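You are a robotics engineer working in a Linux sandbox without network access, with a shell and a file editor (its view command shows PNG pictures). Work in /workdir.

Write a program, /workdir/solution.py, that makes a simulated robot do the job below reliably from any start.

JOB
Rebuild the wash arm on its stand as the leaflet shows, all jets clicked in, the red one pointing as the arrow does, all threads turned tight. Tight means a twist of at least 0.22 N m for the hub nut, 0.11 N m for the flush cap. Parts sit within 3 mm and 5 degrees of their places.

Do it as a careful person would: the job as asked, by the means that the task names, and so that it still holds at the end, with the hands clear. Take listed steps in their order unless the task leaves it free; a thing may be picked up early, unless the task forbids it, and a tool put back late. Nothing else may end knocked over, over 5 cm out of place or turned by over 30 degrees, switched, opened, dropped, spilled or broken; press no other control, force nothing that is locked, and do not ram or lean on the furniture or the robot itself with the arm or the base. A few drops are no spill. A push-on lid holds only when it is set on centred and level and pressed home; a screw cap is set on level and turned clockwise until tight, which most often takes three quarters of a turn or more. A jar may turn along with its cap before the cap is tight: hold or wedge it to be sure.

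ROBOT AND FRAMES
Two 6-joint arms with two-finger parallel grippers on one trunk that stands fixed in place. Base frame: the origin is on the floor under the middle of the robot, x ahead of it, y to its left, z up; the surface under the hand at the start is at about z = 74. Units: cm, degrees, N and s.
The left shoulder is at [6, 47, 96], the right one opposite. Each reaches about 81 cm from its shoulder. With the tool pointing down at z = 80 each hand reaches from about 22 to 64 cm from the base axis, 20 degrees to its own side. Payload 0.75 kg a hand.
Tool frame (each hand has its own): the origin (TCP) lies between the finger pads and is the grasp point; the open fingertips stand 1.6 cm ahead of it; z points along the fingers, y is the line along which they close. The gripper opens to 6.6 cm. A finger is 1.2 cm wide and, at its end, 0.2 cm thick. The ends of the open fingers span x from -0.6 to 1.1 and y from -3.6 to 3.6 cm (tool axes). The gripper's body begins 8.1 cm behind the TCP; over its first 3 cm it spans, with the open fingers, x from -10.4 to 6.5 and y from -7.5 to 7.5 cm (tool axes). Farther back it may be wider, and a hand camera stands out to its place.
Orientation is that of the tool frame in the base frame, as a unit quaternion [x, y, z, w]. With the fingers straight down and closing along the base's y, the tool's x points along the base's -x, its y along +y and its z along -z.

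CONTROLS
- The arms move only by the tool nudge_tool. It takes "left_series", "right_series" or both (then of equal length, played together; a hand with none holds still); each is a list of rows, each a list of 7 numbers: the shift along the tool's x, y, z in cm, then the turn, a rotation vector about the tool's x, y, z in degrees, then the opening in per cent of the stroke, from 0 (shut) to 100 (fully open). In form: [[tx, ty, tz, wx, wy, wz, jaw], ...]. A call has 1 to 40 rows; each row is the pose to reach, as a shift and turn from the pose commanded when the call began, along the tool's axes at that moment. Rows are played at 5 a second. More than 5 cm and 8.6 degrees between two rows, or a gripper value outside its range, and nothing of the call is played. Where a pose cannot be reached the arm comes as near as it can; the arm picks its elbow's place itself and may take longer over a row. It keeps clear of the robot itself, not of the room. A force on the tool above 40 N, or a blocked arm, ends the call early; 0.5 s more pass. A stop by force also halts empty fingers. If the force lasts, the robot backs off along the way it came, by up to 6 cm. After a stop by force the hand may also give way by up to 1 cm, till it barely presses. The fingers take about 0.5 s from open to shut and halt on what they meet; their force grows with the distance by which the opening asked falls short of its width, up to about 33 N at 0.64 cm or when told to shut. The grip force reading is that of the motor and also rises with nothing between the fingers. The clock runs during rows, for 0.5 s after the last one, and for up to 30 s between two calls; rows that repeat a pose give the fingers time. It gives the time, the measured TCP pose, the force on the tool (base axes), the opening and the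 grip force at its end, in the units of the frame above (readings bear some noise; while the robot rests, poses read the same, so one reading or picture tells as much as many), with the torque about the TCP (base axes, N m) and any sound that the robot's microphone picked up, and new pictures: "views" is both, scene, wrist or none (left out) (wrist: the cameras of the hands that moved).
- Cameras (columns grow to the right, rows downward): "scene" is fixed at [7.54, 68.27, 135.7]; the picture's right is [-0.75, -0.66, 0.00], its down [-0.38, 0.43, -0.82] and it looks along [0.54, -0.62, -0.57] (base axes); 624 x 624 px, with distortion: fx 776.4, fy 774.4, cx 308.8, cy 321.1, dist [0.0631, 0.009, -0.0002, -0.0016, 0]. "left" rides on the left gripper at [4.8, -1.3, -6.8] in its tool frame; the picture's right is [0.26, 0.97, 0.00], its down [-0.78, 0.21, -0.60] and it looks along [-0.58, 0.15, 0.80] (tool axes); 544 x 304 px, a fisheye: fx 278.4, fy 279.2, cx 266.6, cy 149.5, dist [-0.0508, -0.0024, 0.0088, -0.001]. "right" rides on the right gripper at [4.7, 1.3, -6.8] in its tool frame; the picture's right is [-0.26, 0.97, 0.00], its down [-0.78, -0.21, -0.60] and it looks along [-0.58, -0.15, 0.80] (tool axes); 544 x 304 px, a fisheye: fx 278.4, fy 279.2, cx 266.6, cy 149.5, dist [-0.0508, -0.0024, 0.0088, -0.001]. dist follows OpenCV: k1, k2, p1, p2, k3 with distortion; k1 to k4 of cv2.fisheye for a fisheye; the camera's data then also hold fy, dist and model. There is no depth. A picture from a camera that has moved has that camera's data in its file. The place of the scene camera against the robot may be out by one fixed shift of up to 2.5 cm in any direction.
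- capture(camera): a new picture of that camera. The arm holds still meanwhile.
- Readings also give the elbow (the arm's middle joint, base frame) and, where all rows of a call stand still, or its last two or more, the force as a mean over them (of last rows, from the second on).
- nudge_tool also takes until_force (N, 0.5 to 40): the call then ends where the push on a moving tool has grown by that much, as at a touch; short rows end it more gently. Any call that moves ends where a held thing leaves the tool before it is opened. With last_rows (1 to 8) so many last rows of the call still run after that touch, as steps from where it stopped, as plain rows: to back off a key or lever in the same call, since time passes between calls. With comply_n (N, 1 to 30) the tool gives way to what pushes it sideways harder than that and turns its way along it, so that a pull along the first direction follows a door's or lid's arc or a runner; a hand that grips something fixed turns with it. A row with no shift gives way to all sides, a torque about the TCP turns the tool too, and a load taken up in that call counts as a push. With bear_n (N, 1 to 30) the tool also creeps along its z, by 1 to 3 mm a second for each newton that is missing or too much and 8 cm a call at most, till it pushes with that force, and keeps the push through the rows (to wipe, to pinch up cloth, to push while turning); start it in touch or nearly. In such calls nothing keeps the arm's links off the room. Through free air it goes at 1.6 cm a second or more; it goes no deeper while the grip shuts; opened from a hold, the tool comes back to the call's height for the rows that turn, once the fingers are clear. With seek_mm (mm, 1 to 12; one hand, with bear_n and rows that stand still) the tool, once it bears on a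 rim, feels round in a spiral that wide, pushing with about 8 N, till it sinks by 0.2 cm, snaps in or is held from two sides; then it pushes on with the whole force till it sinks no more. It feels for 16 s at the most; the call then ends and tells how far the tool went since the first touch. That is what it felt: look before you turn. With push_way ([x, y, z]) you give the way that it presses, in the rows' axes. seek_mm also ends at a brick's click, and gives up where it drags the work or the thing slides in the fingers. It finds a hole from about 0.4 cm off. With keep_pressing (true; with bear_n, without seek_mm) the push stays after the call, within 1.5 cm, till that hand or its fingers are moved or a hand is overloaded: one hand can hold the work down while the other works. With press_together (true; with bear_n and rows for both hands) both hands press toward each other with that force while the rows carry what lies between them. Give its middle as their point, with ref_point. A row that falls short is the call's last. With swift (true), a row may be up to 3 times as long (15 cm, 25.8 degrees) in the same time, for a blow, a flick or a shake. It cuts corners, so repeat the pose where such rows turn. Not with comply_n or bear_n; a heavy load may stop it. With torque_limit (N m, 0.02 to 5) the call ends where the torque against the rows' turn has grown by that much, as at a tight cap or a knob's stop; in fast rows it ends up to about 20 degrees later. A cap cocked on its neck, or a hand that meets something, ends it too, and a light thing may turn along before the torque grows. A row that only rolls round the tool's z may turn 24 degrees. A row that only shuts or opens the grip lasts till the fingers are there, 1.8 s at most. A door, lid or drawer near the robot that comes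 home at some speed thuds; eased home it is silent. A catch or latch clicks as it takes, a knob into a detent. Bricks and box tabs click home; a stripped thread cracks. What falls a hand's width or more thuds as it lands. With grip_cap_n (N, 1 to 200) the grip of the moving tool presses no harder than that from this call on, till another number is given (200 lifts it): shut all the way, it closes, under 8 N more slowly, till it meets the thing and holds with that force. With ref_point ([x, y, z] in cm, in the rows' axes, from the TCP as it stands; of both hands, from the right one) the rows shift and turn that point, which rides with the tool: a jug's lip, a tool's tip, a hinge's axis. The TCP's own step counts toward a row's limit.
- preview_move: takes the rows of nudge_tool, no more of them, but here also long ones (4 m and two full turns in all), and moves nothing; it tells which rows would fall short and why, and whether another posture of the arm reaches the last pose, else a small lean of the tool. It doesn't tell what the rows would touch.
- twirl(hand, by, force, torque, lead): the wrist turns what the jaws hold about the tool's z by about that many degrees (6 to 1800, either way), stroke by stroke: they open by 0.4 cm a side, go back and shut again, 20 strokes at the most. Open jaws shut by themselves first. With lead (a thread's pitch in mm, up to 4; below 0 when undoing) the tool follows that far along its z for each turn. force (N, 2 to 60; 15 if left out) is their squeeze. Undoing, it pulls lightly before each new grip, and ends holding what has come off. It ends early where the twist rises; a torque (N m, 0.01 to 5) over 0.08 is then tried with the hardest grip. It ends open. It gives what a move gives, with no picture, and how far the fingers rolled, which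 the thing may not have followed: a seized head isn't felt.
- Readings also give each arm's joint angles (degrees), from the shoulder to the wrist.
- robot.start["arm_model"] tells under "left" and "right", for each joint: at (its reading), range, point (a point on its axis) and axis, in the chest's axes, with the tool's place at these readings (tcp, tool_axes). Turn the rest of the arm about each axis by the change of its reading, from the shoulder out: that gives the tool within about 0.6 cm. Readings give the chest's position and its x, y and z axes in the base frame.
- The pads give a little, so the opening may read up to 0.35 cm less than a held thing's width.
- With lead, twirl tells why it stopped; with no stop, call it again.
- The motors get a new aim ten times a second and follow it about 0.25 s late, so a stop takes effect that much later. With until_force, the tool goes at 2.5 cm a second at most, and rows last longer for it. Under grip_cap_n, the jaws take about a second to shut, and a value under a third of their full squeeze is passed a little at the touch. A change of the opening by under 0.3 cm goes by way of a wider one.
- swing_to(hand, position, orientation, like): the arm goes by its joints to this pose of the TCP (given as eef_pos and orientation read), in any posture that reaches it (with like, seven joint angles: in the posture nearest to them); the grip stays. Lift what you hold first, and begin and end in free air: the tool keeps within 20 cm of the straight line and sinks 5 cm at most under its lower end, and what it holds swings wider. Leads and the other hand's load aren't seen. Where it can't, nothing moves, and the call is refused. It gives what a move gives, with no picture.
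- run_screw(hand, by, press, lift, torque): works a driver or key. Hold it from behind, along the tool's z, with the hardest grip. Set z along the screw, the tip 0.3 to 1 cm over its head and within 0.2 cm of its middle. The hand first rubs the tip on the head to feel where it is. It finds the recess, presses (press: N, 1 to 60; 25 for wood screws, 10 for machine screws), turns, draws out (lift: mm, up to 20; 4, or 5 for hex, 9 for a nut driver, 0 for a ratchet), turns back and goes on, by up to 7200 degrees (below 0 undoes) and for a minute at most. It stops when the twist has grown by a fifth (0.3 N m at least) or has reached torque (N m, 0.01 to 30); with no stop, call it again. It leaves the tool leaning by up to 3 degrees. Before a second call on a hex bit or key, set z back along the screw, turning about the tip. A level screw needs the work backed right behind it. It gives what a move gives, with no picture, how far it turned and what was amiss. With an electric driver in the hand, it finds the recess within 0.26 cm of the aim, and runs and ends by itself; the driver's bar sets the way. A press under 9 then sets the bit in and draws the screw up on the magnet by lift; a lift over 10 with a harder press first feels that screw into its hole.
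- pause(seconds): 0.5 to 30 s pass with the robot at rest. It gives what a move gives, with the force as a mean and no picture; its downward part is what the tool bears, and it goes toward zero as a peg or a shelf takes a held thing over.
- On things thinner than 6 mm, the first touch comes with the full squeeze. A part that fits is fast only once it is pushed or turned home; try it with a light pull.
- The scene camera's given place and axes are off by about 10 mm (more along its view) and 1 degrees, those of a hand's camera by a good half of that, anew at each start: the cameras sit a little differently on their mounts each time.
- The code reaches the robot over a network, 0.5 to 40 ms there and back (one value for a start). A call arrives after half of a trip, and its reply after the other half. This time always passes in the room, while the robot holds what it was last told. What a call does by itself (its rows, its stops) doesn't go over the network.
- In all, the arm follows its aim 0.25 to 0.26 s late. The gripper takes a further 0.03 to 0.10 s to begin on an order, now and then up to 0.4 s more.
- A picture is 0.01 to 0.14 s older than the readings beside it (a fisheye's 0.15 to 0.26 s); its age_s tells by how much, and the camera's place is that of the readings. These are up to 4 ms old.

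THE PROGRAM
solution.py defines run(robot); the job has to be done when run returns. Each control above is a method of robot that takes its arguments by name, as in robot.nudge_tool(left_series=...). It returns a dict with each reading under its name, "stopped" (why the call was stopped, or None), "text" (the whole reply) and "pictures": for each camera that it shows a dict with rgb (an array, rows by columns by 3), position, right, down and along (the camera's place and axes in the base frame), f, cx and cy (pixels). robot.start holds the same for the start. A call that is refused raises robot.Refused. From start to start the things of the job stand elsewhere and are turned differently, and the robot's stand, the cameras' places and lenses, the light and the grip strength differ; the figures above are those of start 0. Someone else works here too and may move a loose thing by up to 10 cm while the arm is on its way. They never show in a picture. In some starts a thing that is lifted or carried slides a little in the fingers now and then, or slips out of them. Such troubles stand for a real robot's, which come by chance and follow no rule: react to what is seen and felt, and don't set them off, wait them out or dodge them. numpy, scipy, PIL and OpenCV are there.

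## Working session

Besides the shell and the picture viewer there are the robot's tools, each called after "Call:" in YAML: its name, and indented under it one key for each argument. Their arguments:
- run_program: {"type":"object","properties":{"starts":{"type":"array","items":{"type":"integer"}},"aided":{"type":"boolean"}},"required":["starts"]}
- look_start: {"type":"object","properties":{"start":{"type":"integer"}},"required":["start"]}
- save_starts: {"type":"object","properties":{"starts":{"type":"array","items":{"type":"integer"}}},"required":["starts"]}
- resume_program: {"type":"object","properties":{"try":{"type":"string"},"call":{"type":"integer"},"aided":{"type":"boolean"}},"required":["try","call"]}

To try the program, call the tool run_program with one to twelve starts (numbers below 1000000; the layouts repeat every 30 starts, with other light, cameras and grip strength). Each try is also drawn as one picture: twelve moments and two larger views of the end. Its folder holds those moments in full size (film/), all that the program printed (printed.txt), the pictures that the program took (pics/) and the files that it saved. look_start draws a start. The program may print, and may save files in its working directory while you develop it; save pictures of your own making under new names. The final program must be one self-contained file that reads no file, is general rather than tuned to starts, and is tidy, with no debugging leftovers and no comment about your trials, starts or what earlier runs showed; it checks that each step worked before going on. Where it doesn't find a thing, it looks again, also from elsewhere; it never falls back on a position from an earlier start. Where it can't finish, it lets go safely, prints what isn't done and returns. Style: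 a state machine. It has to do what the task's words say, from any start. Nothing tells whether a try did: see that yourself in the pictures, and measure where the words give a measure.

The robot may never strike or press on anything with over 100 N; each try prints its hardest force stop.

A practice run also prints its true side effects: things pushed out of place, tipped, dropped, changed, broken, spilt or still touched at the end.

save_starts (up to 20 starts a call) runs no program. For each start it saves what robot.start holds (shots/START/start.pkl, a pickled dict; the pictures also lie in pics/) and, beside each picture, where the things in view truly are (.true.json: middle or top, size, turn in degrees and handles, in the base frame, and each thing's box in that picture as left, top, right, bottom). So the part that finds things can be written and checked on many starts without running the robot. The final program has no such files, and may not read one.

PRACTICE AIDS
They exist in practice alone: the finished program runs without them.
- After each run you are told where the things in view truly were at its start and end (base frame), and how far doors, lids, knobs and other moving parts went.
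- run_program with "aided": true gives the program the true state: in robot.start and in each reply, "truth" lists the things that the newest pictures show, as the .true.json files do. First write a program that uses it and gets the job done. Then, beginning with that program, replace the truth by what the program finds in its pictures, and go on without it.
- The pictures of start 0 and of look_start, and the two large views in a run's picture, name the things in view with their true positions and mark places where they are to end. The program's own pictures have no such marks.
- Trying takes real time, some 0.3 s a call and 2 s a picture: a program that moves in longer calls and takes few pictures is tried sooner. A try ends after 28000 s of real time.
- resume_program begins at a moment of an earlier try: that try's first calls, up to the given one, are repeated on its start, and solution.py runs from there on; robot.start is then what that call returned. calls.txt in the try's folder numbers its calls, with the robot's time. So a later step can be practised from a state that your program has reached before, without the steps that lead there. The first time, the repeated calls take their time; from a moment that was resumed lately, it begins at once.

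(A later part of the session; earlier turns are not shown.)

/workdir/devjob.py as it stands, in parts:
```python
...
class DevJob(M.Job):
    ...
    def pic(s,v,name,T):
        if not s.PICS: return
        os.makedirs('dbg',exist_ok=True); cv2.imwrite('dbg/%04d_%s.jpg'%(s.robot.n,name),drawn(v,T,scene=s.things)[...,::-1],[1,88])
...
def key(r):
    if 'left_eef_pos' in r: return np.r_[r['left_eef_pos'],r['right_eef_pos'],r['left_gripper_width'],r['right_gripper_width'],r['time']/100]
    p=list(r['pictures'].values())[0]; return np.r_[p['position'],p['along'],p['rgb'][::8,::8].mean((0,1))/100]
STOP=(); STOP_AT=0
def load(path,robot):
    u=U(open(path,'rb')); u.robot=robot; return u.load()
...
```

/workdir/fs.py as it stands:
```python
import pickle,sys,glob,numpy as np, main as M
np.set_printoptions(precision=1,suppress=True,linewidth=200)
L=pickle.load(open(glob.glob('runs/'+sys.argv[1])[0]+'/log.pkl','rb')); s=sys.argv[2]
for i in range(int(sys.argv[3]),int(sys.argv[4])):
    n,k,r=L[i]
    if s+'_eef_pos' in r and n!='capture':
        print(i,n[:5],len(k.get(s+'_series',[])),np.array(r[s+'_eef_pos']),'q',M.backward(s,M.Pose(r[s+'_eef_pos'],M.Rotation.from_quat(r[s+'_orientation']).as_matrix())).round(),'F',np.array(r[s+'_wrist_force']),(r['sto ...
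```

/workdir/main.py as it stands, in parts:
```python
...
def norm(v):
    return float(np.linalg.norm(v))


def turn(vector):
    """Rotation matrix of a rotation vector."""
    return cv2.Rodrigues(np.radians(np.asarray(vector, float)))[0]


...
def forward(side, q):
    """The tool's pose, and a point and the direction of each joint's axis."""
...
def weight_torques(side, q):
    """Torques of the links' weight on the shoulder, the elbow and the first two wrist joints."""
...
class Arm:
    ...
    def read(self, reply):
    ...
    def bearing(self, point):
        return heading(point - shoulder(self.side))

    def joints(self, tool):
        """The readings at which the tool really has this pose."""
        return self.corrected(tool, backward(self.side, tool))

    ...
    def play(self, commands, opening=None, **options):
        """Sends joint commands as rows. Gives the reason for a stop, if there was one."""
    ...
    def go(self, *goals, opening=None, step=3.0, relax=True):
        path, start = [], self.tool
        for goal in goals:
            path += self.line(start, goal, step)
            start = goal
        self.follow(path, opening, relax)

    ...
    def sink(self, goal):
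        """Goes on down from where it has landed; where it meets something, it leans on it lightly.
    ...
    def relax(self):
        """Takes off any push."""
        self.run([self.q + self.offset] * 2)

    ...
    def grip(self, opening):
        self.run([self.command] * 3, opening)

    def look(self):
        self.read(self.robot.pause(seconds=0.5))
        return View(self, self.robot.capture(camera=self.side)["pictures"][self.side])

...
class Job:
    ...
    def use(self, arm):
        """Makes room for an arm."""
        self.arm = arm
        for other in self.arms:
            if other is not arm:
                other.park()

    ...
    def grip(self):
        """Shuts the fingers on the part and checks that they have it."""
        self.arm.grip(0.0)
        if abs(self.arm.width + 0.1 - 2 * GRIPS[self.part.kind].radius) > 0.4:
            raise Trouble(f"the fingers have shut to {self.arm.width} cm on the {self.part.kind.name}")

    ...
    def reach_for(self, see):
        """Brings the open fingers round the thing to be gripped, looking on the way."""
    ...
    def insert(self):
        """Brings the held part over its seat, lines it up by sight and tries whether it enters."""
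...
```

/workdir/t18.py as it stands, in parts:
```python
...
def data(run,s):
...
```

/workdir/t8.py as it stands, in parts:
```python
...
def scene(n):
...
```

```bash
cd /workdir && export OMP_NUM_THREADS=1; python3 fs.py 026_start72 left 156 182 | cut -c1-250
```

```text
156 nudge 3 [71.3 24.8 77.7] q [-23.  64.  46.  25.  38. -31.] F [-9.7  4.5  3.8]  
157 nudge 9 [70.6 25.2 77.8] q [-23.  63.  46.  23.  41. -29.] F [10.1 -5.4 -1.4] row 9 ( ol passed its limit at 40 N (the readings are from after the stop); the commanded pose is now the measured one
158 nudge 2 [70.5 25.3 77.8] q [-23.  63.  46.  23.  41. -29.] F [14.3 -5.8 -7. ]  
159 nudge 20 [70.2 25.4 77.8] q [-23.  63.  46.  22.  42. -29.] F [ 7.8 -3.3 -1.3] row 4 ( 
160 nudge 2 [70.2 25.4 77.8] q [-23.  63.  46.  22.  42. -28.] F [ 4.4 -2.2 -5.9]  
161 nudge 20 [69.8 25.6 77.8] q [-23.  63.  46.  22.  44. -28.] F [ 4.7 -2.1 -2.1] row 5 ( 
162 nudge 2 [69.8 25.6 77.8] q [-23.  63.  46.  22.  44. -28.] F [-1.5  1.2 -4.5]  
163 nudge 20 [69.2 25.9 77.8] q [-23.  62.  46.  21.  47. -27.] F [ 0.5 -1.  -1. ] row 6 ( 
164 nudge 2 [69.2 25.9 77.9] q [-23.  62.  46.  21.  47. -27.] F [ 0.4  0.5 -4.4]  
165 nudge 20 [68.4 26.3 77.9] q [-23.  62.  46.  21.  50. -26.] F [12.2 -4.6 -0.8] row 7 ( 
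166 nudge 2 [68.3 26.4 77.9] q [-23.  62.  46.  20.  51. -26.] F [-2.3  0.9 -4.4]  
167 nudge 20 [67.7 26.6 78. ] q [-23.  62.  46.  20.  53. -25.] F [-2.3  0.7 -0.3] row 6 ( 
168 nudge 2 [67.7 26.6 78. ] q [-23.  62.  46.  20.  53. -25.] F [16.5 -7.7 -6.6]  
169 nudge 20 [67.  27.  78.2] q [-23.  61.  46.  19.  56. -24.] F [-2.6  1.  -2. ] row 7 ( 
170 nudge 2 [66.9 27.1 78.2] q [-23.  61.  46.  19.  56. -24.] F [ 2.3 -0.7 -4.3]  
171 nudge 20 [66.2 27.5 78.2] q [-23.  61.  45.  19.  59. -22.] F [ 0.1 -0.5 -1.6] row 6 ( 
172 nudge 2 [66.2 27.4 78.2] q [-23.  61.  46.  19.  59. -22.] F [ 9.6 -4.1 -6.1]  
173 nudge 20 [65.5 27.9 78.2] q [-23.  61.  46.  19.  61. -22.] F [11.1 -5.2  0.1] row 7 ( 
174 nudge 2 [65.3 27.9 78.2] q [-23.  61.  46.  19.  62. -22.] F [-3.4  1.6 -3.9]  
175 nudge 20 [65.3 28.  89.2] q [-23.  55.  36.  17.  77. -18.] F [21.  -8.7 -2.4]  
176 nudge 15 [71.4 25.  81. ] q [-23.  61.  46.  24.  41. -29.] F [ 9.  -3.5 -3.6]  
177 pause 0 [71.4 25.  81. ] q [-23.  61.  46.  24.  41. -29.] F [ 5.  -1.8 -4.2]  Traceback (most recent call last):
  File "/workdir/fs.py", line 5, in <module>
    n,k,r=L[i]
          ~^^^
IndexError: list index out of range
```

```bash
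cd /workdir && export OMP_NUM_THREADS=1; cat > t22.py <<'E'
import pickle,glob,numpy as np, main as M
np.set_printoptions(precision=2,suppress=True,linewidth=200)
exec(open('t18.py').read().split('for run,s')[0])
for run,s in (('026_start72','left'),('026_start61','left'),('026_start61','right'),('026_start88','right')):
    D=data(run,s)
    P=[];F=[];R=[]
    for i,c,q,f in D:
        if abs(c-q).max()>2.5: continue
        tool,p,a=M.forward(s,q); Jv=np.cross(a,tool.p-p)/100; J=np.c_[Jv,a]
        g=np.r_[0,M.weight_torques(s,q),0]
        P.append((Jv,J,np.radians(c-q),g,q)); F.append(f)
    F=np.array(F)
    for name,inv in (('pos',lambda Jv,J:np.linalg.pinv(Jv)),('full',lambda Jv,J:np.linalg.inv(J)[:3]),*[('damp%g'%l,lambda Jv,J,l=l:(np.linalg.inv(J.T@J+l*l*np.eye(6))@J.T)[:3]) for l in(.01,.02,.04)]):
        A=np.vstack([np.c_[inv(Jv,J)*e,inv(Jv,J),(inv(Jv,J)*g)[:,1:5]] for Jv,J,e,g,q in P]); b=F[:,:3].ravel()
        w=np.ones(len(b))
        for _ in range(5):
            k=np.linalg.lstsq(A*w[:,None],b*w,rcond=None)[0]; r=A@k-b; w=1/np.sqrt(1+(r/2)**2)
        print(run,s,name,'rms %.1f of %.1f med %.2f'%(r.std(),b.std(),np.median(abs(r))),k[:6].round(),k[6:12],k[12:])
E
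python3 t22.py
```

```text
026_start72 left pos rms 4.1 of 5.1 med 1.56 [-161. -161. -127. -102. -263.    0.] [ 0.85 -0.34 -1.04 -1.56 -1.01  0.  ] [-0.06  0.44  4.06 -2.16]
026_start72 left full rms 4.4 of 5.1 med 2.19 [ 57. -41. -19.  65. 133. -42.] [ 1.08  0.02 -0.34 -1.47 -1.7  -1.17] [ -0.21  -0.43 -18.67   3.87]
026_start72 left damp0.01 rms 4.5 of 5.1 med 2.19 [ 57. -43. -20.  61. 135. -43.] [ 1.12  0.06 -0.32 -1.51 -1.68 -1.22] [ -0.22  -0.43 -18.46   3.9 ]
026_start72 left damp0.02 rms 4.5 of 5.1 med 2.09 [ 59. -47. -27.  50. 140. -45.] [ 1.23  0.2  -0.24 -1.63 -1.61 -1.36] [ -0.23  -0.43 -17.62   3.93]
026_start72 left damp0.04 rms 4.8 of 5.1 med 1.91 [ 66. -58. -41.  28. 147. -51.] [ 1.5   0.39 -0.2  -1.9  -1.59 -1.7 ] [ -0.25  -0.45 -17.53   3.98]
026_start61 left pos rms 3.9 of 5.1 med 1.95 [ -35.  -98. -125.  -11. -237.   -0.] [ 1.1  -0.01 -3.71 -2.49  0.22  0.  ] [-0.    1.   14.75  3.85]
026_start61 left full rms 4.2 of 5.1 med 2.12 [ 17. -50. -40.  10. 120.  -6.] [ 1.59  4.08 -0.31 -1.04  1.37 -1.63] [-0.41  0.44  2.99 -1.45]
026_start61 left damp0.01 rms 4.2 of 5.1 med 2.12 [ 18. -50. -40.  10. 120.  -6.] [ 1.58  4.09 -0.36 -1.02  1.36 -1.62] [-0.41  0.46  2.91 -1.43]
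026_start61 left damp0.02 rms 4.2 of 5.1 med 2.12 [ 18. -53. -40.   8. 118.  -5.] [ 1.55  4.09 -0.52 -0.96  1.33 -1.59] [-0.42  0.5   2.63 -1.36]
026_start61 left damp0.04 rms 4.3 of 5.1 med 2.09 [ 18. -62. -40.  -3. 108.  -4.] [ 1.46  4.09 -1.09 -0.71  1.22 -1.48] [-0.44  0.65  1.2  -1.23]
026_start61 right pos rms 3.5 of 4.0 med 1.57 [  -3.  -94.  -47.   -5. -174.   -0.] [-0.23  1.8   0.59  0.42  0.7  -0.  ] [-0.24 -0.58  3.11  2.68]
026_start61 right full rms 3.9 of 4.0 med 1.87 [  4. -23.  -2.   0.  46.  -1.] [-1.99  2.24  1.32  0.76  1.83  2.  ] [-0.07  0.05 -7.4  -0.16]
026_start61 right damp0.01 rms 3.9 of 4.0 med 1.87 [  4. -23.  -1.   0.  45.  -1.] [-1.99  2.23  1.33  0.75  1.83  1.99] [-0.07  0.04 -7.43 -0.17]
026_start61 right damp0.02 rms 3.9 of 4.0 med 1.88 [  4. -25.  -1.   1.  44.  -1.] [-1.98  2.2   1.33  0.74  1.83  1.98] [-0.07  0.04 -7.51 -0.19]
026_start61 right damp0.04 rms 3.9 of 4.0 med 1.87 [  4. -29.   2.   1.  38.  -1.] [-1.9   2.1   1.35  0.67  1.83  1.91] [-0.05  0.01 -7.65 -0.27]
026_start88 right pos rms 4.1 of 5.1 med 1.97 [ -63. -138. -138.   -8. -228.   -0.] [-0.61  2.08  1.39  1.19  1.65 -0.  ] [-0.28 -1.04  3.97  1.21]
026_start88 right full rms 4.7 of 5.1 med 2.58 [-52. -41. -24. -52.  64.  -1.] [0.03 2.61 1.76 0.42 1.22 0.03] [-0.19 -0.25  2.34  1.41]
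026_start88 right damp0.01 rms 4.7 of 5.1 med 2.60 [-52. -42. -23. -51.  63.  -1.] [0.02 2.61 1.74 0.43 1.21 0.03] [-0.19 -0.24  2.36  1.45]
026_start88 right damp0.02 rms 4.7 of 5.1 med 2.61 [-53. -43. -23. -49.  60.  -1.] [0.02 2.59 1.69 0.47 1.16 0.05] [-0.19 -0.24  2.41  1.58]
026_start88 right damp0.04 rms 4.7 of 5.1 med 2.63 [-54. -50. -20. -39.  49.  -1.] [-0.    2.51  1.49  0.59  1.02  0.07] [-0.2  -0.24  2.42  2.04]
```

```bash
cd /workdir && cat solution.py dev.py; cat >> devjob.py <<'E'
def resumed(robot):
    import glob
    k=key(robot.start); L=[(np.abs(np.array(l.split()[1:],float)-k).sum(),-i,f[:-5]+l.split()[0]+'.pkl') for i,f in enumerate(sorted(glob.glob('/workdir/runs/*/snap/index'))) for l in open(f)]
    d,_,path=min(L); print('resume',path,d); assert d<6; robot.n=int(os.path.basename(path)[:-4]); job,name=load(path,robot)
    for a in job.arms: c=a.command-a.q; a.read(robot.start); a.command=a.q+c
    return job,getattr(job,name)
E
cp solution.py wrapper.py
cat > exp1.py <<'E'
import sys; sys.path.insert(0,'/workdir')
from devjob import *
import devjob
@wrapped
def run(robot):
    job,state=resumed(robot)
    while state.__name__!='pick': state=job.step(state)
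    arm=job.grasp.arm; job.use(arm); job.reach_for(job.see_part); job.grip()
    def show(tag,r=None): print(tag,(r or '')[:20],'q',arm.q,'c-q',arm.command-arm.q,'F',np.array(robot.last['left_wrist_force']),'|F| %.0f'%np.linalg.norm(robot.last['left_wrist_force']),arm.tool.p)
    show('grip'); print('offset',arm.offset, 'lift change',arm.joints(arm.tool+M.Z*3.5)-arm.q)
    for lead in (-.5,-.5,-.5,-.5,-.25,0,.25,.5,.75,-.5):
        c=arm.q+M.REST_OFFSET+np.array([0,-.9-.7,lead,0,.7,0]); r=arm.play([c]*2); show('lead %.2f'%lead,r)
    q0=arm.q.copy()
    for step in (4,2,1,.5):
        t=arm.tool; inward=-M.turn(M.Z*arm.bearing(t.p))[:,0]
        try: arm.go(t+inward*8,step=step,relax=False); show('in %.1f'%step)
        except M.Trouble as e: show('in %.1f STOP'%step,str(e)[30:])
        try: arm.go(t,step=step,relax=False); show('out %.1f'%step)
        except M.Trouble as e: show('out %.1f STOP'%step,str(e)[30:])
        arm.relax(); show('relax')
    for step in (4,2,1):
        t=arm.tool
        try: arm.go(t+M.Z*6,step=step,relax=False); show('up %.1f'%step)
        except M.Trouble as e: show('up %.1f STOP'%step,str(e)[30:])
        try: arm.go(t,step=step,relax=False); show('down %.1f'%step)
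        except M.Trouble as e: show('down %.1f STOP'%step,str(e)[30:])
E
cp exp1.py solution.py; grep -n "last" dev.py
```

```text
import sys; sys.path.insert(0,'/workdir')
from devjob import run
"""dev only: logging wrapper"""
import pickle, contextlib, traceback, time, sys, numpy as np
class Logged:
    def __init__(s, robot):
        s._r=robot; s.start=robot.start; s.Refused=robot.Refused; s.log=[('start',{},robot.start)]; s.last=robot.start; s.n=0; s.now=0
    def __getattr__(s,name):
        f=getattr(s._r,name)
        def g(**k):
            r=f(**k); s.n+=1; s.log.append((name,k,r)); s.last=r if 'left_eef_pos' in r else s.last; s.now=r.get('time',s.now)
            for l in r.get('text','').splitlines():
                if l.startswith('heard'): print('    ',l)
            return r
        return g
    def dump(s): pickle.dump(s.log,open('log.pkl','wb'))
def wrapped(fn):
    def run(robot):
        R=Logged(robot); t=time.process_time()
        with open('out.txt','w',buffering=1) as f, contextlib.redirect_stdout(f):
            try: fn(R)
            except Exception: traceback.print_exc(file=f)
            print('cpu',round(time.process_time()-t,1),'calls',R.n,'time',R.last.get('time'))
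        R.dump()
    return run
5:        s._r=robot; s.start=robot.start; s.Refused=robot.Refused; s.log=[('start',{},robot.start)]; s.last=robot.start; s.n=0; s.now=0
9:            r=f(**k); s.n+=1; s.log.append((name,k,r)); s.last=r if 'left_eef_pos' in r else s.last; s.now=r.get('time',s.now)
21:            print('cpu',round(time.process_time()-t,1),'calls',R.n,'time',R.last.get('time'))
```

Call:
resume_program:
  try: "026_start72"
  call: 146

```text
start 72: the program ran to its end; ended at 322 s after 38 calls; force stops 3, the hardest at 40 N; side effects: wa arm is still touched; picture: runs/027_start72/film.png
truly, at the start (base frame, cm): service stand middle [41.7, 0.5, 78.7], turned 1.0 degrees; bearing bush middle [29.7, 13.7, 75.5], turned -148.0 degrees; wash arm middle [71.9, 26.4, 76.5], turned 10.0 degrees; thrust washer middle [42.5, 27.7, 75.0], turned -94.0 degrees; hub nut middle [39.8, 34.1, 75.0], turned 176.0 degrees; flush cap middle [64.4, -37.1, 75.3], turned 84.0 degrees; flush cap middle [61.9, -20.5, 75.1], turned 102.0 degrees; spray jet middle [43.5, -26.3, 75.4], turned -25.0 degrees; spray jet middle [48.4, -21.7, 75.4], turned -177.0 degrees; spray jet middle [38.7, -32.0, 75.4], turned 40.0 degrees; spray jet middle [50.6, -25.2, 75.4], turned 178.0 degrees; spray jet middle [47.6, -49.1, 75.4], turned 102.0 degrees; drive jet middle [38.2, -42.8, 75.4], turned -14.0 degrees; jet board middle [52.0, -36.0, 74.9], turned -90.0 degrees; arm board middle [59.5, 25.9, 74.7], turned -90.0 degrees; wash arm leaflet middle [78.5, -9.3, 87.3], turned -88.0 degrees
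truly, at the end (base frame, cm): service stand middle [32.8, -6.8, 78.7], turned -3.0 degrees; bearing bush middle [32.9, -6.8, 78.9], turned -151.0 degrees; wash arm middle [70.2, 27.4, 76.9], turned 15.0 degrees; thrust washer middle [38.7, 28.1, 74.8], turned -99.0 degrees; hub nut middle [38.1, 34.3, 75.0], turned 178.0 degrees; flush cap middle [64.4, -37.1, 75.3], turned 84.0 degrees; flush cap middle [61.9, -20.5, 75.1], turned 102.0 degrees; spray jet middle [43.5, -26.3, 75.4], turned -25.0 degrees; spray jet middle [48.4, -21.7, 75.4], turned -177.0 degrees; spray jet middle [38.7, -32.0, 75.4], turned 40.0 degrees; spray jet middle [50.6, -25.2, 75.4], turned 178.0 degrees; spray jet middle [47.6, -49.1, 75.4], turned 102.0 degrees; drive jet middle [38.2, -42.8, 75.4], turned -14.0 degrees; arm board middle [56.4, 26.0, 74.7], turned -90.0 degrees; jet board middle [52.0, -36.0, 74.9], turned -90.0 degrees; wash arm leaflet middle [78.5, -9.3, 87.3], turned -88.0 degrees
```

```bash
cd /workdir && cut -c1-200 runs/027_start72/out.txt | grep -v "^    play"
```

```text
resume /workdir/runs/026_start72/snap/146.pkl 0.10000000000000808
[146 t=0] choose bearing bush 0.0 l 02:16:34
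[146 t=0] plan_fitting wash arm 0.0 l 02:16:34
    plan left wash arm [71.65 26.18 76.35] tilt 1 lean -35 cost 20.2 open 6.0 q [-21.  63.  47.  18.  37. -32.] insert  cpu 0.2
    #149 part 0.52/0.52 d [0.01 0.14 0.01] tilt 1.2
    land n2 miss [ 0.03 -0.04  0.  ]
    #154 part 0.46/0.46 d [-0.08 -0.05  0.08] tilt 0.5
    sink miss [0.19 0.01 0.15]
    grip 0.00 -> 4.28 [71.15 26.26 77.19] 
grip  q [-23.2   64.23  45.3   24.92  39.12 -30.89] c-q [ 0.11 -0.17  0.22  0.26 -0.57 -0.11] F [-16.9   8.2   4.8] |F| 19 [71.15 26.26 77.19]
offset [ 0.12 -0.88 -0.01  0.21 -0.15 -0.09] lift change [-0.   -3.57  0.22 -1.22  3.17  1.63]
lead -0.50  q [-23.17  64.06  45.53  24.55  39.2  -30.63] c-q [-0.03 -2.32 -0.73  0.37  0.21 -0.26] F [ 6.2 -2.7 -9.4] |F| 12 [71.06 26.26 77.2 ]
lead -0.50  q [-23.17  64.1   45.13  23.83  40.03 -29.98] c-q [-0.   -2.55 -0.1   0.72 -0.53 -0.65] F [ 7.7 -4.1 -9.8] |F| 13 [70.94 26.22 77.23]
lead -0.50  q [-23.17  64.13  45.03  23.56  40.27 -30.  ] c-q [ 0.01 -2.52 -0.4   0.27  0.06  0.02] F [ 10.   -4.1 -10.4] |F| 15 [70.89 26.19 77.21]
lead -0.50  q [-23.14  63.97  45.25  23.2   40.35 -29.75] c-q [-0.03 -2.34 -0.72  0.35  0.22 -0.25] F [ 4.2 -1.7 -9.3] |F| 10 [70.79 26.19 77.22]
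lead -0.25  q [-23.1   63.97  45.14  22.82  40.74 -29.4 ] c-q [-0.04 -2.5  -0.15  0.38 -0.08 -0.36] F [11.1 -4.1 -8.8] |F| 15 [70.72 26.21 77.2 ]
lead 0.00  q [-23.13  63.92  44.99  22.54  41.41 -29.23] c-q [ 0.03 -2.46  0.16  0.28 -0.37 -0.17] F [12.9 -5.5 -9.3] |F| 17 [70.59 26.21 77.23]
lead 0.25  q [-23.13  63.74  45.26  22.35  41.82 -29.18] c-q [-0.   -2.32 -0.02  0.2  -0.11 -0.05] F [12.4 -4.5 -8.5] |F| 16 [70.4  26.28 77.19]
lead 0.50  q [-23.1   63.55  45.44  21.84  42.05 -29.05] c-q [-0.03 -2.31  0.32  0.51  0.07 -0.12] F [ 23.6 -11.1 -10.1] |F| 28 [70.28 26.25 77.23]
lead 0.75  q [-23.07  63.04  46.31  21.4   42.15 -28.91] c-q [-0.03 -1.99 -0.11  0.44  0.19 -0.14] F [ 23.4 -10.6  -9.5] |F| 27 [70.   26.31 77.21]
lead -0.50  q [-23.12  62.89  46.24  21.18  42.61 -28.85] c-q [ 0.05 -2.35 -0.43  0.22 -0.16 -0.06] F [ 20.1  -9.1 -10.9] |F| 25 [69.91 26.25 77.35]
in 4.0  q [-23.46  46.21  80.8   30.76  25.7  -40.97] c-q [-0.05 -1.91  0.2  -0.16  0.19  0.51] F [16.9 -7.7 -8.9] |F| 21 [62.42 28.92 77.24]
out 4.0  q [-22.74  62.43  47.36  21.37  42.19 -28.51] c-q [-0.19  0.49 -1.44 -0.02  0.37 -0.33] F [-21.9   9.9   5.7] |F| 25 [69.82 26.78 77.23]
relax  q [-22.69  62.4   47.41  21.17  42.08 -28.25] c-q [ 0.07 -0.85 -0.07  0.41 -0.04 -0.35] F [13.5 -6.2 -0.2] |F| 15 [69.84 26.78 77.23]
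in 2.0  q [-23.12  45.98  81.24  30.37  25.6  -40.14] c-q [ 0.05 -1.89  0.39  0.21 -0.    0.34] F [16.2 -7.6 -8.7] |F| 20 [62.34 29.25 77.21]
out 2.0  q [-22.48  61.99  48.23  21.34  41.79 -27.65] c-q [-0.02  0.43 -1.13 -0.01  0.23 -0.59] F [-22.1   9.    6. ] |F| 25 [69.76 27.09 77.22]
relax  q [-22.47  62.07  48.    21.15  42.05 -27.46] c-q [ 0.11 -0.95  0.22  0.4  -0.41 -0.27] F [-1.5  1.1  0.6] |F| 2 [69.76 27.08 77.23]
in 1.0  q [-22.96  45.7   81.73  30.48  25.65 -39.24] c-q [ 0.1  -1.81  0.21 -0.03  0.04  0.35] F [15.  -6.9 -8.2] |F| 18 [62.19 29.52 77.22]
out 1.0  q [-22.48  61.56  49.06  21.2   41.47 -27.56] c-q [ 0.2   0.53 -1.37  0.12  0.53  0.11] F [-20.2   7.1   5.2] |F| 22 [69.59 27.1  77.23]
relax  q [-22.47  61.58  48.94  21.07  41.66 -27.43] c-q [ 0.12 -0.89  0.11  0.34 -0.34 -0.22] F [ 6.  -2.1 -1.9] |F| 7 [69.58 27.09 77.25]
in 0.5  q [-22.95  45.35  82.4   30.44  25.22 -39.33] c-q [ 0.07 -1.74  0.06 -0.13  0.27  0.59] F [14.4 -6.5 -8.7] |F| 18 [62.   29.53 77.24]
out 0.5  q [-22.54  61.62  48.81  21.09  42.02 -27.55] c-q [ 0.26 -0.02 -0.18  0.14 -0.42  0.14] F [-20.7   8.    5.3] |F| 23 [69.51 27.07 77.23]
relax  q [-22.52  61.58  48.86  20.95  41.99 -27.58] c-q [ 0.1  -0.83 -0.07  0.35 -0.12 -0.06] F [ 7.9 -4.1 -2.2] |F| 9 [69.5  27.06 77.24]
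up 4.0 STOP ped in row 4 (left h q [-22.49  61.07  48.05  19.38  46.86 -25.58] c-q [0. 0. 0. 0. 0. 0.] F [ 6.3 -2.2 -1.4] |F| 7 [68.55 27.38 77.58]
down 4.0  q [-22.43  61.31  48.97  20.76  41.92 -27.25] c-q [ 0.01  0.29  0.18  0.45 -0.18 -0.52] F [ 2.5 -0.2  0.3] |F| 3 [69.56 27.09 77.48]
up 2.0 STOP ped in row 4 (left h q [-22.49  61.19  48.78  20.1   44.34 -26.38] c-q [0. 0. 0. 0. 0. 0.] F [ 3.6 -1.1  0.4] |F| 4 [68.94 27.26 77.35]
down 2.0  q [-22.47  61.17  49.19  21.22  41.9  -27.69] c-q [ 0.22  0.16  0.07 -0.19 -0.23  0.25] F [-6.7  3.1  2.8] |F| 8 [69.55 27.17 77.54]
up 1.0 STOP ped in row 6 (left h q [-22.4   60.83  49.45  20.66  44.36 -26.76] c-q [0. 0. 0. 0. 0. 0.] F [11.1 -3.9 -2.1] |F| 12 [68.83 27.55 77.37]
down 1.0  q [-22.42  61.12  49.05  21.36  42.57 -27.46] c-q [ 0.01  0.07 -0.18  0.12 -0.93 -0.41] F [-16.4   7.4   1.1] |F| 18 [69.47 27.34 77.59]
cpu 0.9 calls 184 time 322.1
```

```bash
cd /workdir && ls runs/027_start72/film runs/027_start72/dbg; python3 - <<'E'
import cv2,glob,numpy as np
f=sorted(glob.glob('/workdir/runs/027_start72/film/*'))
ims=[cv2.imread(x) for x in f]; print([i.shape for i in ims])
E
```

```text
runs/027_start72/dbg:
0149_part.jpg
0154_part.jpg

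runs/027_start72/film:
00_0s.png
01_25s.png
02_44s.png
03_58s.png
04_77s.png
05_95s.png
06_117s.png
07_173s.png
08_213s.png
09_237s.png
10_278s.png
11_322s.png
[(400, 640, 3), (400, 640, 3), (400, 640, 3), (400, 640, 3), (400, 640, 3), (400, 640, 3), (400, 640, 3), (400, 640, 3), (400, 640, 3), (400, 640, 3), (400, 640, 3), (400, 640, 3)]
```

View /workdir/runs/027_start72/film.png

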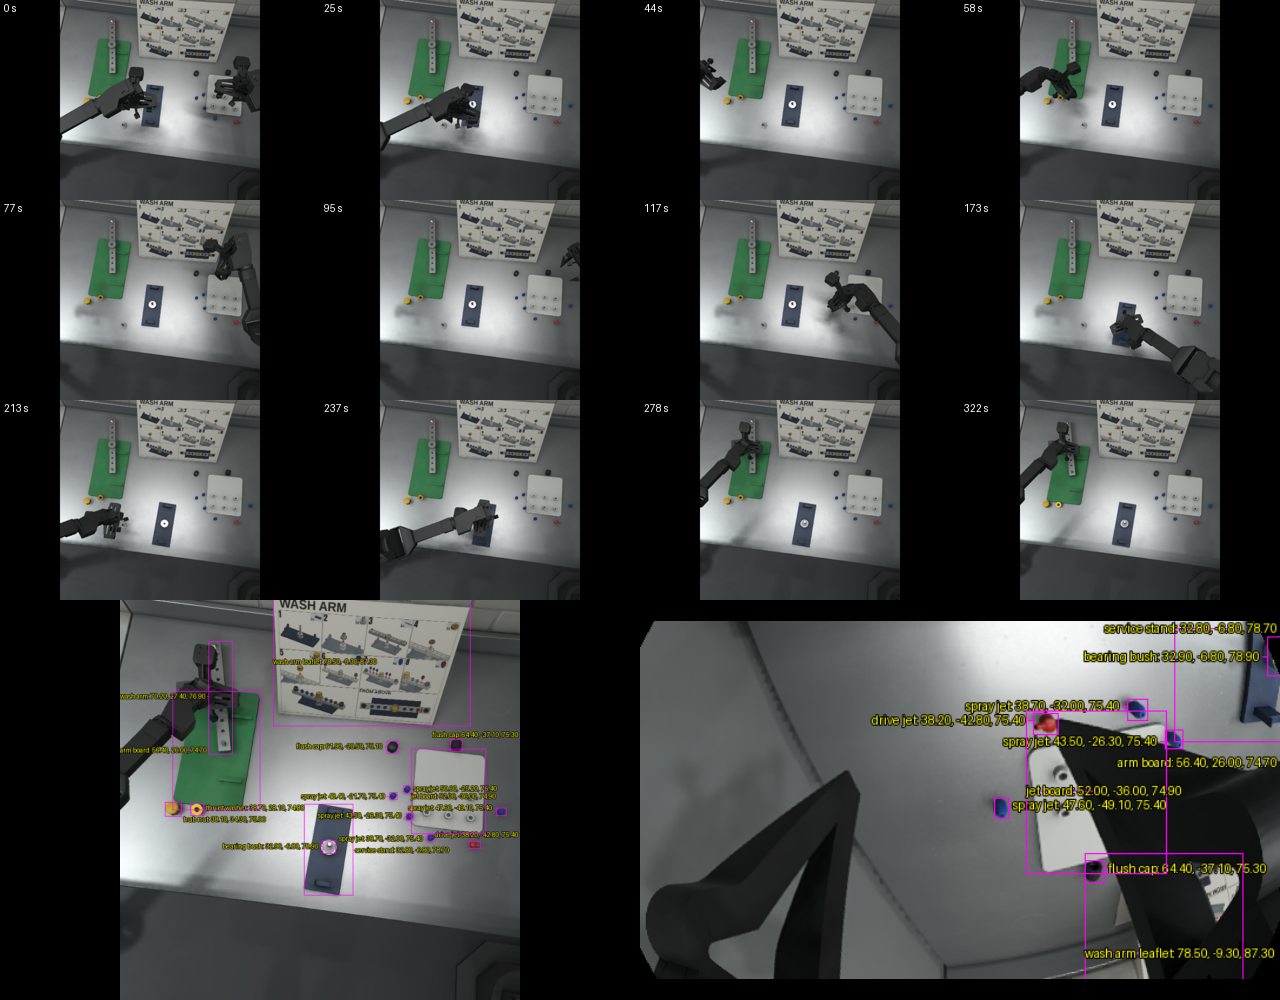

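```bash
cd /workdir && cat > exp1.py <<'E'
import sys; sys.path.insert(0,'/workdir')
from devjob import *
import devjob
@wrapped
def run(robot):
    job,state=resumed(robot)
    while state.__name__!='pick': state=job.step(state)
    arm=job.grasp.arm; job.use(arm); job.reach_for(job.see_part)
    def show(tag,r=None): print(tag,(r or '')[:20],'q',arm.q[[1,2,4]],'c-q',(arm.command-arm.q)[[1,2,4]],'F',np.array(robot.last['left_wrist_force']),'T',robot.last['left_wrist_torque'],arm.tool.p)
    q0=arm.q.copy(); t0=arm.tool
    for k in (1,1.5,2,2.5):
        c=q0+M.REST_OFFSET+np.array([0,-k,-.4,0,0,0]); r=arm.play([c]*2); show('empty %.1f'%k,r)
    arm.sink(t0); job.grip(); q0=arm.q.copy()
    for k in (1.5,2,2.5,3,3.5,4,4.5,5,6):
        c=q0+M.REST_OFFSET+np.array([0,-k,-.2*k,0,0,0]); r=arm.play([c]*2); show('held %.1f'%k,r)
        if r: break
    v=arm.look(); job.pic(v,'x',[]); cv2.imwrite('scene.png',robot.capture(camera='scene')['pictures']['scene']['rgb'][...,::-1])
E
cp exp1.py solution.py
```

```text
(no output)
```

Call:
resume_program:
  try: "026_start72"
  call: 146

```text
start 72: the program ran to its end; ended at 292 s after 24 calls; force stops 1, the hardest at 40 N; side effects: wa arm is still touched; wa arm does not stay where it was left; picture: runs/028_start72/film.png
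truly, at the start (base frame, cm): service stand middle [41.7, 0.5, 78.7], turned 1.0 degrees; bearing bush middle [29.7, 13.7, 75.5], turned -148.0 degrees; wash arm middle [71.9, 26.4, 76.5], turned 10.0 degrees; thrust washer middle [42.5, 27.7, 75.0], turned -94.0 degrees; hub nut middle [39.8, 34.1, 75.0], turned 176.0 degrees; flush cap middle [64.4, -37.1, 75.3], turned 84.0 degrees; flush cap middle [61.9, -20.5, 75.1], turned 102.0 degrees; spray jet middle [43.5, -26.3, 75.4], turned -25.0 degrees; spray jet middle [48.4, -21.7, 75.4], turned -177.0 degrees; spray jet middle [38.7, -32.0, 75.4], turned 40.0 degrees; spray jet middle [50.6, -25.2, 75.4], turned 178.0 degrees; spray jet middle [47.6, -49.1, 75.4], turned 102.0 degrees; drive jet middle [38.2, -42.8, 75.4], turned -14.0 degrees; jet board middle [52.0, -36.0, 74.9], turned -90.0 degrees; arm board middle [59.5, 25.9, 74.7], turned -90.0 degrees; wash arm leaflet middle [78.5, -9.3, 87.3], turned -88.0 degrees
truly, at the end (base frame, cm): service stand middle [32.8, -6.8, 78.7], turned -3.0 degrees; bearing bush middle [32.9, -6.8, 78.9], turned -151.0 degrees; wash arm middle [72.1, 26.3, 77.1], turned 10.0 degrees; thrust washer middle [42.5, 27.7, 75.0], turned -94.0 degrees; hub nut middle [39.8, 34.1, 75.0], turned 176.0 degrees; flush cap middle [64.4, -37.1, 75.3], turned 84.0 degrees; flush cap middle [61.9, -20.5, 75.1], turned 102.0 degrees; spray jet middle [43.5, -26.3, 75.4], turned -25.0 degrees; spray jet middle [48.4, -21.7, 75.4], turned -177.0 degrees; spray jet middle [38.7, -32.0, 75.4], turned 40.0 degrees; spray jet middle [50.6, -25.2, 75.4], turned 178.0 degrees; spray jet middle [47.6, -49.1, 75.4], turned 102.0 degrees; drive jet middle [38.2, -42.8, 75.4], turned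 -14.0 degrees; arm board middle [59.5, 25.9, 74.7], turned -90.0 degrees; jet board middle [52.0, -36.0, 74.9], turned -90.0 degrees; wash arm leaflet middle [78.5, -9.3, 87.3], turned -88.0 degrees
```

```bash
cd /workdir && cut -c1-200 runs/028_start72/out.txt | grep -v "^    play"
```

```text
resume /workdir/runs/027_start72/snap/146.pkl 0.10000000000000675
[146 t=0] choose bearing bush 0.0 l 02:18:37
[146 t=0] plan_fitting wash arm 0.0 l 02:18:37
    plan left wash arm [71.65 26.18 76.35] tilt 1 lean -35 cost 20.2 open 6.0 q [-21.  63.  47.  18.  37. -32.] insert  cpu 0.2
    #149 part 0.51/0.51 d [0.   0.11 0.01] tilt 0.4
    land n2 miss [-0.07  0.01 -0.13]
    #154 part 0.44/0.44 d [-0.03 -0.01  0.07] tilt 0.4
    sink miss [ 0.07 -0.16  0.04]
empty 1.0  q [63.75 46.23 37.64] c-q [-1.91 -0.27 -0.24] F [ 6.  -2.4 -5.4] T [0.08, 0.08, 0.03] [71.36 26.36 77.4 ]
empty 1.5  q [63.74 45.66 38.4 ] c-q [-2.4  0.3 -1. ] F [ 0.  -0.1 -7.4] T [-0.04, -0.22, -0.1] [71.37 26.31 77.64]
empty 2.0  q [63.05 45.79 37.85] c-q [-2.21  0.17 -0.45] F [16.  -6.3 -6.9] T [-0.03, 0.08, 0.06] [71.68 26.2  78.49]
empty 2.5  q [62.51 45.75 37.93] c-q [-2.17  0.22 -0.54] F [15.5 -6.4 -6.1] T [0.19, 0.13, 0.07] [71.8  26.12 79.14]
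    sink miss [0.05 0.03 0.05]
    grip 0.00 -> 4.29 [71.24 26.38 77.24] 
held 1.5  q [64.04 45.58 38.81] c-q [-2.39 -0.18 -0.69] F [ 3.9 -1.7 -8.1] T [-0.04, -0.31, -0.14] [71.2  26.37 77.26]
held 2.0  q [63.95 45.67 38.23] c-q [-2.8  -0.38 -0.11] F [ 18.3  -7.3 -12.6] T [-0.05, -0.08, -0.12] [71.3  26.23 77.38]
held 2.5  q [63.94 45.57 38.99] c-q [-3.29 -0.37 -0.87] F [  6.2  -2.3 -13.5] T [-0.08, -0.18, -0.08] [71.17 26.35 77.34]
held 3.0  q [63.86 45.5  38.63] c-q [-3.71 -0.41 -0.52] F [ 10.5  -5.1 -15.1] T [-0.04, -0.17, -0.12] [71.31 26.29 77.53]
held 3.5  q [63.78 45.33 38.99] c-q [-4.13 -0.33 -0.87] F [ 21.2  -9.  -17.9] T [0.09, -0.02, -0.01] [71.31 26.29 77.69]
held 4.0 stopped in row 2 (le q [63.86 44.9  39.04] c-q [0. 0. 0.] F [ 2.2 -1.7 -2.4] T [0.0, -0.14, -0.08] [71.47 26.27 77.87]
cpu 0.8 calls 170 time 291.5
```

```bash
cd /workdir && export OMP_NUM_THREADS=1; for r in 61 88; do grep -n "pick wash arm" -A22 runs/026_start$r/out.txt | cut -c1-150 | grep -v "#"; done; cat > t23.py <<'E'
import pickle,glob,sys,numpy as np, main as M
np.set_printoptions(precision=2,suppress=True,linewidth=200)
exec(open('t18.py').read().split('for run,s')[0])
run,s,a,b=sys.argv[1:]
for i,c,q,F in data(run,s):
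    if int(a)<=i<=int(b): print(i,q[[1,2,4]].round(1),(c-q)[[1,2,4]],F[:3],M.forward(s,q)[0].p)
E
python3 t23.py 026_start72 left 172 180
```

```text
76:[176 t=298.9] pick wash arm 0.0 l 01:39:48
78-    land n3 miss [0.09 0.01 0.03]
80-    sink miss [ 0.01 -0.04  0.02]
81-    grip 0.00 -> 4.38 [43.56 24.09 77.55] 
83-[190 t=318.0] insert wash arm 0.0 l 01:40:11
86-    land n4 miss [-0.01 -0.11  0.1 ]
89-    land n4 miss [-0.01 -0.1   0.08]
92-    land n4 miss [ 0.08 -0.07 -0.14]
95-    sink miss [ 0.02 -0.15  0.43]
96-[213 t=352.3] lower wash arm 0.0 l 01:40:56
97-    grip 5.34 -> 5.37 [34.68 -2.51 80.53] 
98-[216 t=357.9] check wash arm 0.0 l 01:41:04
86:[187 t=327.7] pick wash arm 0.0 l 01:40:17
88-    land n1 miss [ 0.02  0.11 -0.08]
90-    sink miss [-0.01 -0.11  0.13]
91-    grip 0.00 -> 4.30 [49.8  16.27 76.99] 
93-[199 t=347.3] insert wash arm 0.0 l 01:40:36
96-    land n4 miss [ 0.1  -0.07  0.14]
99-    land n4 miss [ 0.05 -0.02 -0.04]
102-    sink miss [-0.05 -0.1   0.05]
103-[216 t=373.1] lower wash arm 0.0 l 01:41:13
104-    grip 5.34 -> 5.38 [35.25 -1.33 81.42] 
105-[219 t=378.9] check wash arm 0.0 l 01:41:20
108-[222 t=382.2] choose wash arm 0.0 l 01:41:24
172 [61.1 45.7 58.8] [-0.83 -0.41  0.44] [ 9.6 -4.1 -6.1] [66.25 27.45 78.17]
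174 [60.7 45.9 61.8] [-0.89  0.02 -0.53] [-3.4  1.6 -3.9] [65.35 27.89 78.22]
175 [54.6 36.5 77.2] [-1.17  0.07 -0.17] [21.  -8.7 -2.4] [65.26 28.02 89.25]
176 [60.6 46.4 40.6] [-0.59 -0.25 -0.21] [ 9.  -3.5 -3.6] [71.37 24.99 80.97]
```

```bash
cd /workdir && export OMP_NUM_THREADS=1; echo 61; python3 t23.py 026_start61 left 184 216; echo 88; python3 t23.py 026_start88 left 193 219;  python3 t23.py 026_start88 left 150 175
```

```text
61
186 [ 32.4 100.8  44.3] [ 0.55 -0.08 -0.04] [-1.9  1.1  3.5] [43.3  23.91 77.69]
187 [ 32.5 100.7  44.4] [ 0.45  0.04 -0.14] [-1.9  0.8  5.1] [43.32 23.9  77.66]
188 [ 28.5 100.4  49.2] [-0.72 -0.39  0.13] [-0.2  1.8 -7. ] [43.05 24.03 80.73]
191 [52.7 36.9 91.4] [-0.6   0.27 -0.11] [-1.1 -0.3 -2.2] [34.23 -2.66 89.73]
194 [52.8 40.8 87.9] [-0.64 -0.17 -0.17] [-3.2  4.9 -2.5] [34.25 -2.43 87.54]
195 [53.7 42.8 85. ] [-0.1   0.33 -0.1 ] [ 2.3 -4.2  0.6] [34.21 -2.52 85.63]
196 [53.9 41.  86.3] [-0.56  1.48 -0.92] [-1.1 -0.6  0.3] [34.23 -2.77 86.28]
197 [54.  41.  85.9] [-0.8   1.84 -0.81] [-0.1  1.1  0.6] [34.49 -2.77 86.25]
198 [53.4 42.2 85.6] [-0.37  0.95 -0.57] [ 0.6 -2.   0.4] [34.4  -2.53 86.25]
201 [53.8 41.5 85.8] [-0.26  0.48  0.04] [-0.4  0.3  0.8] [34.4  -2.65 86.15]
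202 [53.7 41.3 86.3] [-0.08  0.21 -0.02] [ 1.3 -1.3 -0.4] [34.31 -2.6  86.33]
203 [53.8 41.2 86.3] [-0.04  0.22  0.05] [-4.2  7.5 -2.7] [34.37 -2.65 86.38]
204 [54.4 40.2 87.2] [-0.59  1.07 -0.8 ] [-7.6 13.2 -3. ] [34.45 -2.55 86.27]
207 [54.8 39.1 87.6] [-0.67  1.65 -0.84] [-0.4  0.9 -0.5] [34.6  -2.73 86.44]
208 [54.  41.  86.4] [-0.11  0.4   0.01] [ 1.4 -2.1 -0.1] [34.21 -2.73 86.24]
209 [54.4 40.1 87.2] [-0.35  0.96 -0.57] [ 1.9 -3.   1.1] [34.22 -2.72 86.31]
210 [54.1 40.5 87.1] [-0.02  0.56 -0.45] [-3.   5.5 -1.4] [34.33 -2.61 86.42]
213 [54.  43.4 84.1] [-2.09  0.05  0.04] [ 14.3 -24.3  -5.9] [34.32 -2.45 84.96]
214 [56.4 46.6 77.8] [ 0.31  0.68 -0.46] [-7.3 12.5  4.4] [34.31 -2.74 80.9 ]
215 [56.5 46.5 77.9] [-1.14  0.53 -0.46] [-0.4  0.9 -4.8] [34.3  -2.73 80.91]
216 [56.2 47.4 77. ] [-0.9  -0.39  0.48] [ 10.9 -19.2  -2.6] [34.35 -2.65 80.67]
88
195 [49.6 67.6 62.6] [ 0.32  0.25 -0.  ] [ 1.1 -1.5  2.5] [50.01 16.67 77.19]
196 [49.7 67.5 62.7] [ 0.27  0.34 -0.05] [-5.1  3.2  4. ] [50.03 16.66 77.19]
197 [47.2 67.1 66.3] [-1.32 -0.23  0.43] [ 14.3 -10.4  -7.3] [49.78 16.84 79.71]
200 [48.2 43.5 88.5] [-0.01 -0.26  0.15] [ 3.5 -7.2  0.2] [35.52 -0.89 90.69]
203 [49.2 46.3 85.6] [-0.84  0.19 -0.53] [-4.5  7.8 -5.4] [35.63 -0.58 88.21]
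204 [49.7 48.9 82.2] [0.12 0.01 0.16] [-5.   9.2 -2.8] [35.59 -0.68 86.37]
205 [49.5 48.2 82.5] [0.16 0.11 0.23] [ 0.9 -3.8  0.5] [35.64 -0.91 86.93]
206 [49.9 47.7 83.3] [-0.17  0.51 -0.49] [-5.5  8.5 -2.1] [35.58 -0.78 86.85]
207 [49.2 48.8 82.2] [ 0.34 -0.48  0.39] [-0.8  3.1 -3.4] [35.53 -0.83 86.9 ]
210 [49.4 48.4 82.7] [-0.02  0.17 -0.28] [-6.9 11.9 -2.2] [35.55 -0.78 86.91]
211 [49.2 48.1 82.4] [ 0.1   0.57 -0.16] [ 1.4 -2.4  0.8] [35.68 -1.04 87.31]
212 [49.5 48.6 82.5] [-0.18  0.28 -0.3 ] [-8.6 12.6 -3.3] [35.57 -0.77 86.78]
213 [49.  49.1 82.1] [ 0.27 -0.21  0.12] [ 0.5 -2.   0. ] [35.55 -0.83 87.05]
216 [49.9 49.3 81.4] [ 0.09 -0.36 -0.16] [-3.9  6.3 -0.9] [35.59 -0.79 86.03]
217 [52.7 52.4 75.1] [ 0.18  0.95 -1.08] [-1.8  1.6  6.7] [35.55 -1.   81.63]
218 [52.7 52.5 75. ] [-0.78 -0.27  0.09] [-2.2  1.4 -4.6] [35.55 -0.99 81.63]
219 [52.7 52.3 75.1] [-0.83 -0.08 -0.04] [ 0.6 -1.8 -2.4] [35.56 -1.02 81.67]
159 [37.1 76.9 65.7] [-0.49 -0.11  0.07] [ 6.1 -1.3 -0.4] [54.24 32.46 84.21]
162 [39.  79.4 60.5] [-0.44 -0.23 -0.07] [-1.   0.9 -1. ] [54.11 32.45 81.3 ]
163 [40.5 79.9 58.3] [0.44 0.04 0.12] [ 2.7 -0.2  4.1] [54.13 32.27 79.77]
166 [42.7 80.  56.2] [ 0.48 -0.12  0.08] [-0.4  0.8  2.9] [54.15 32.32 77.84]
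167 [42.7 80.1 56. ] [ 0.48 -0.2   0.27] [ 2.  -0.6  4.6] [54.17 32.32 77.81]
168 [39.3 79.3 60.6] [-0.72 -0.14 -0.06] [ 0.3 -0.4 -2.1] [54.07 32.35 81.15]
171 [44.9 48.9 84.1] [ 0.18  0.16 -0.35] [-10.6  15.7  -2.4] [35.3  -0.81 91.13]
174 [45.6 52.7 79.2] [-0.45  0.23 -0.15] [ 2.7 -4.3 -0.2] [35.46 -0.81 88.44]
175 [46.5 54.2 76.7] [ 0.31  0.75 -0.33] [ 1.7 -2.3  3.4] [35.48 -0.86 86.76]
```

```bash
cd /workdir && ls runs/028_start72/dbg runs/028_start72; python3 - <<'E'
import cv2,glob,numpy as np
a=cv2.imread(glob.glob('/workdir/runs/028_start72/dbg/*_x.jpg')[0]); b=cv2.imread('/workdir/runs/028_start72/scene.png')
b=cv2.resize(b[:304,:304],(608,608),interpolation=cv2.INTER_CUBIC)
cv2.imwrite('/workdir/v/a.png',np.hstack([a,b]))
E
```

```text
runs/028_start72:
calls.txt
dbg
film
film.png
log.pkl
out.txt
pics
printed.txt
scene.png
snap
solution.py

runs/028_start72/dbg:
0149_part.jpg
0154_part.jpg
0169_x.jpg
```

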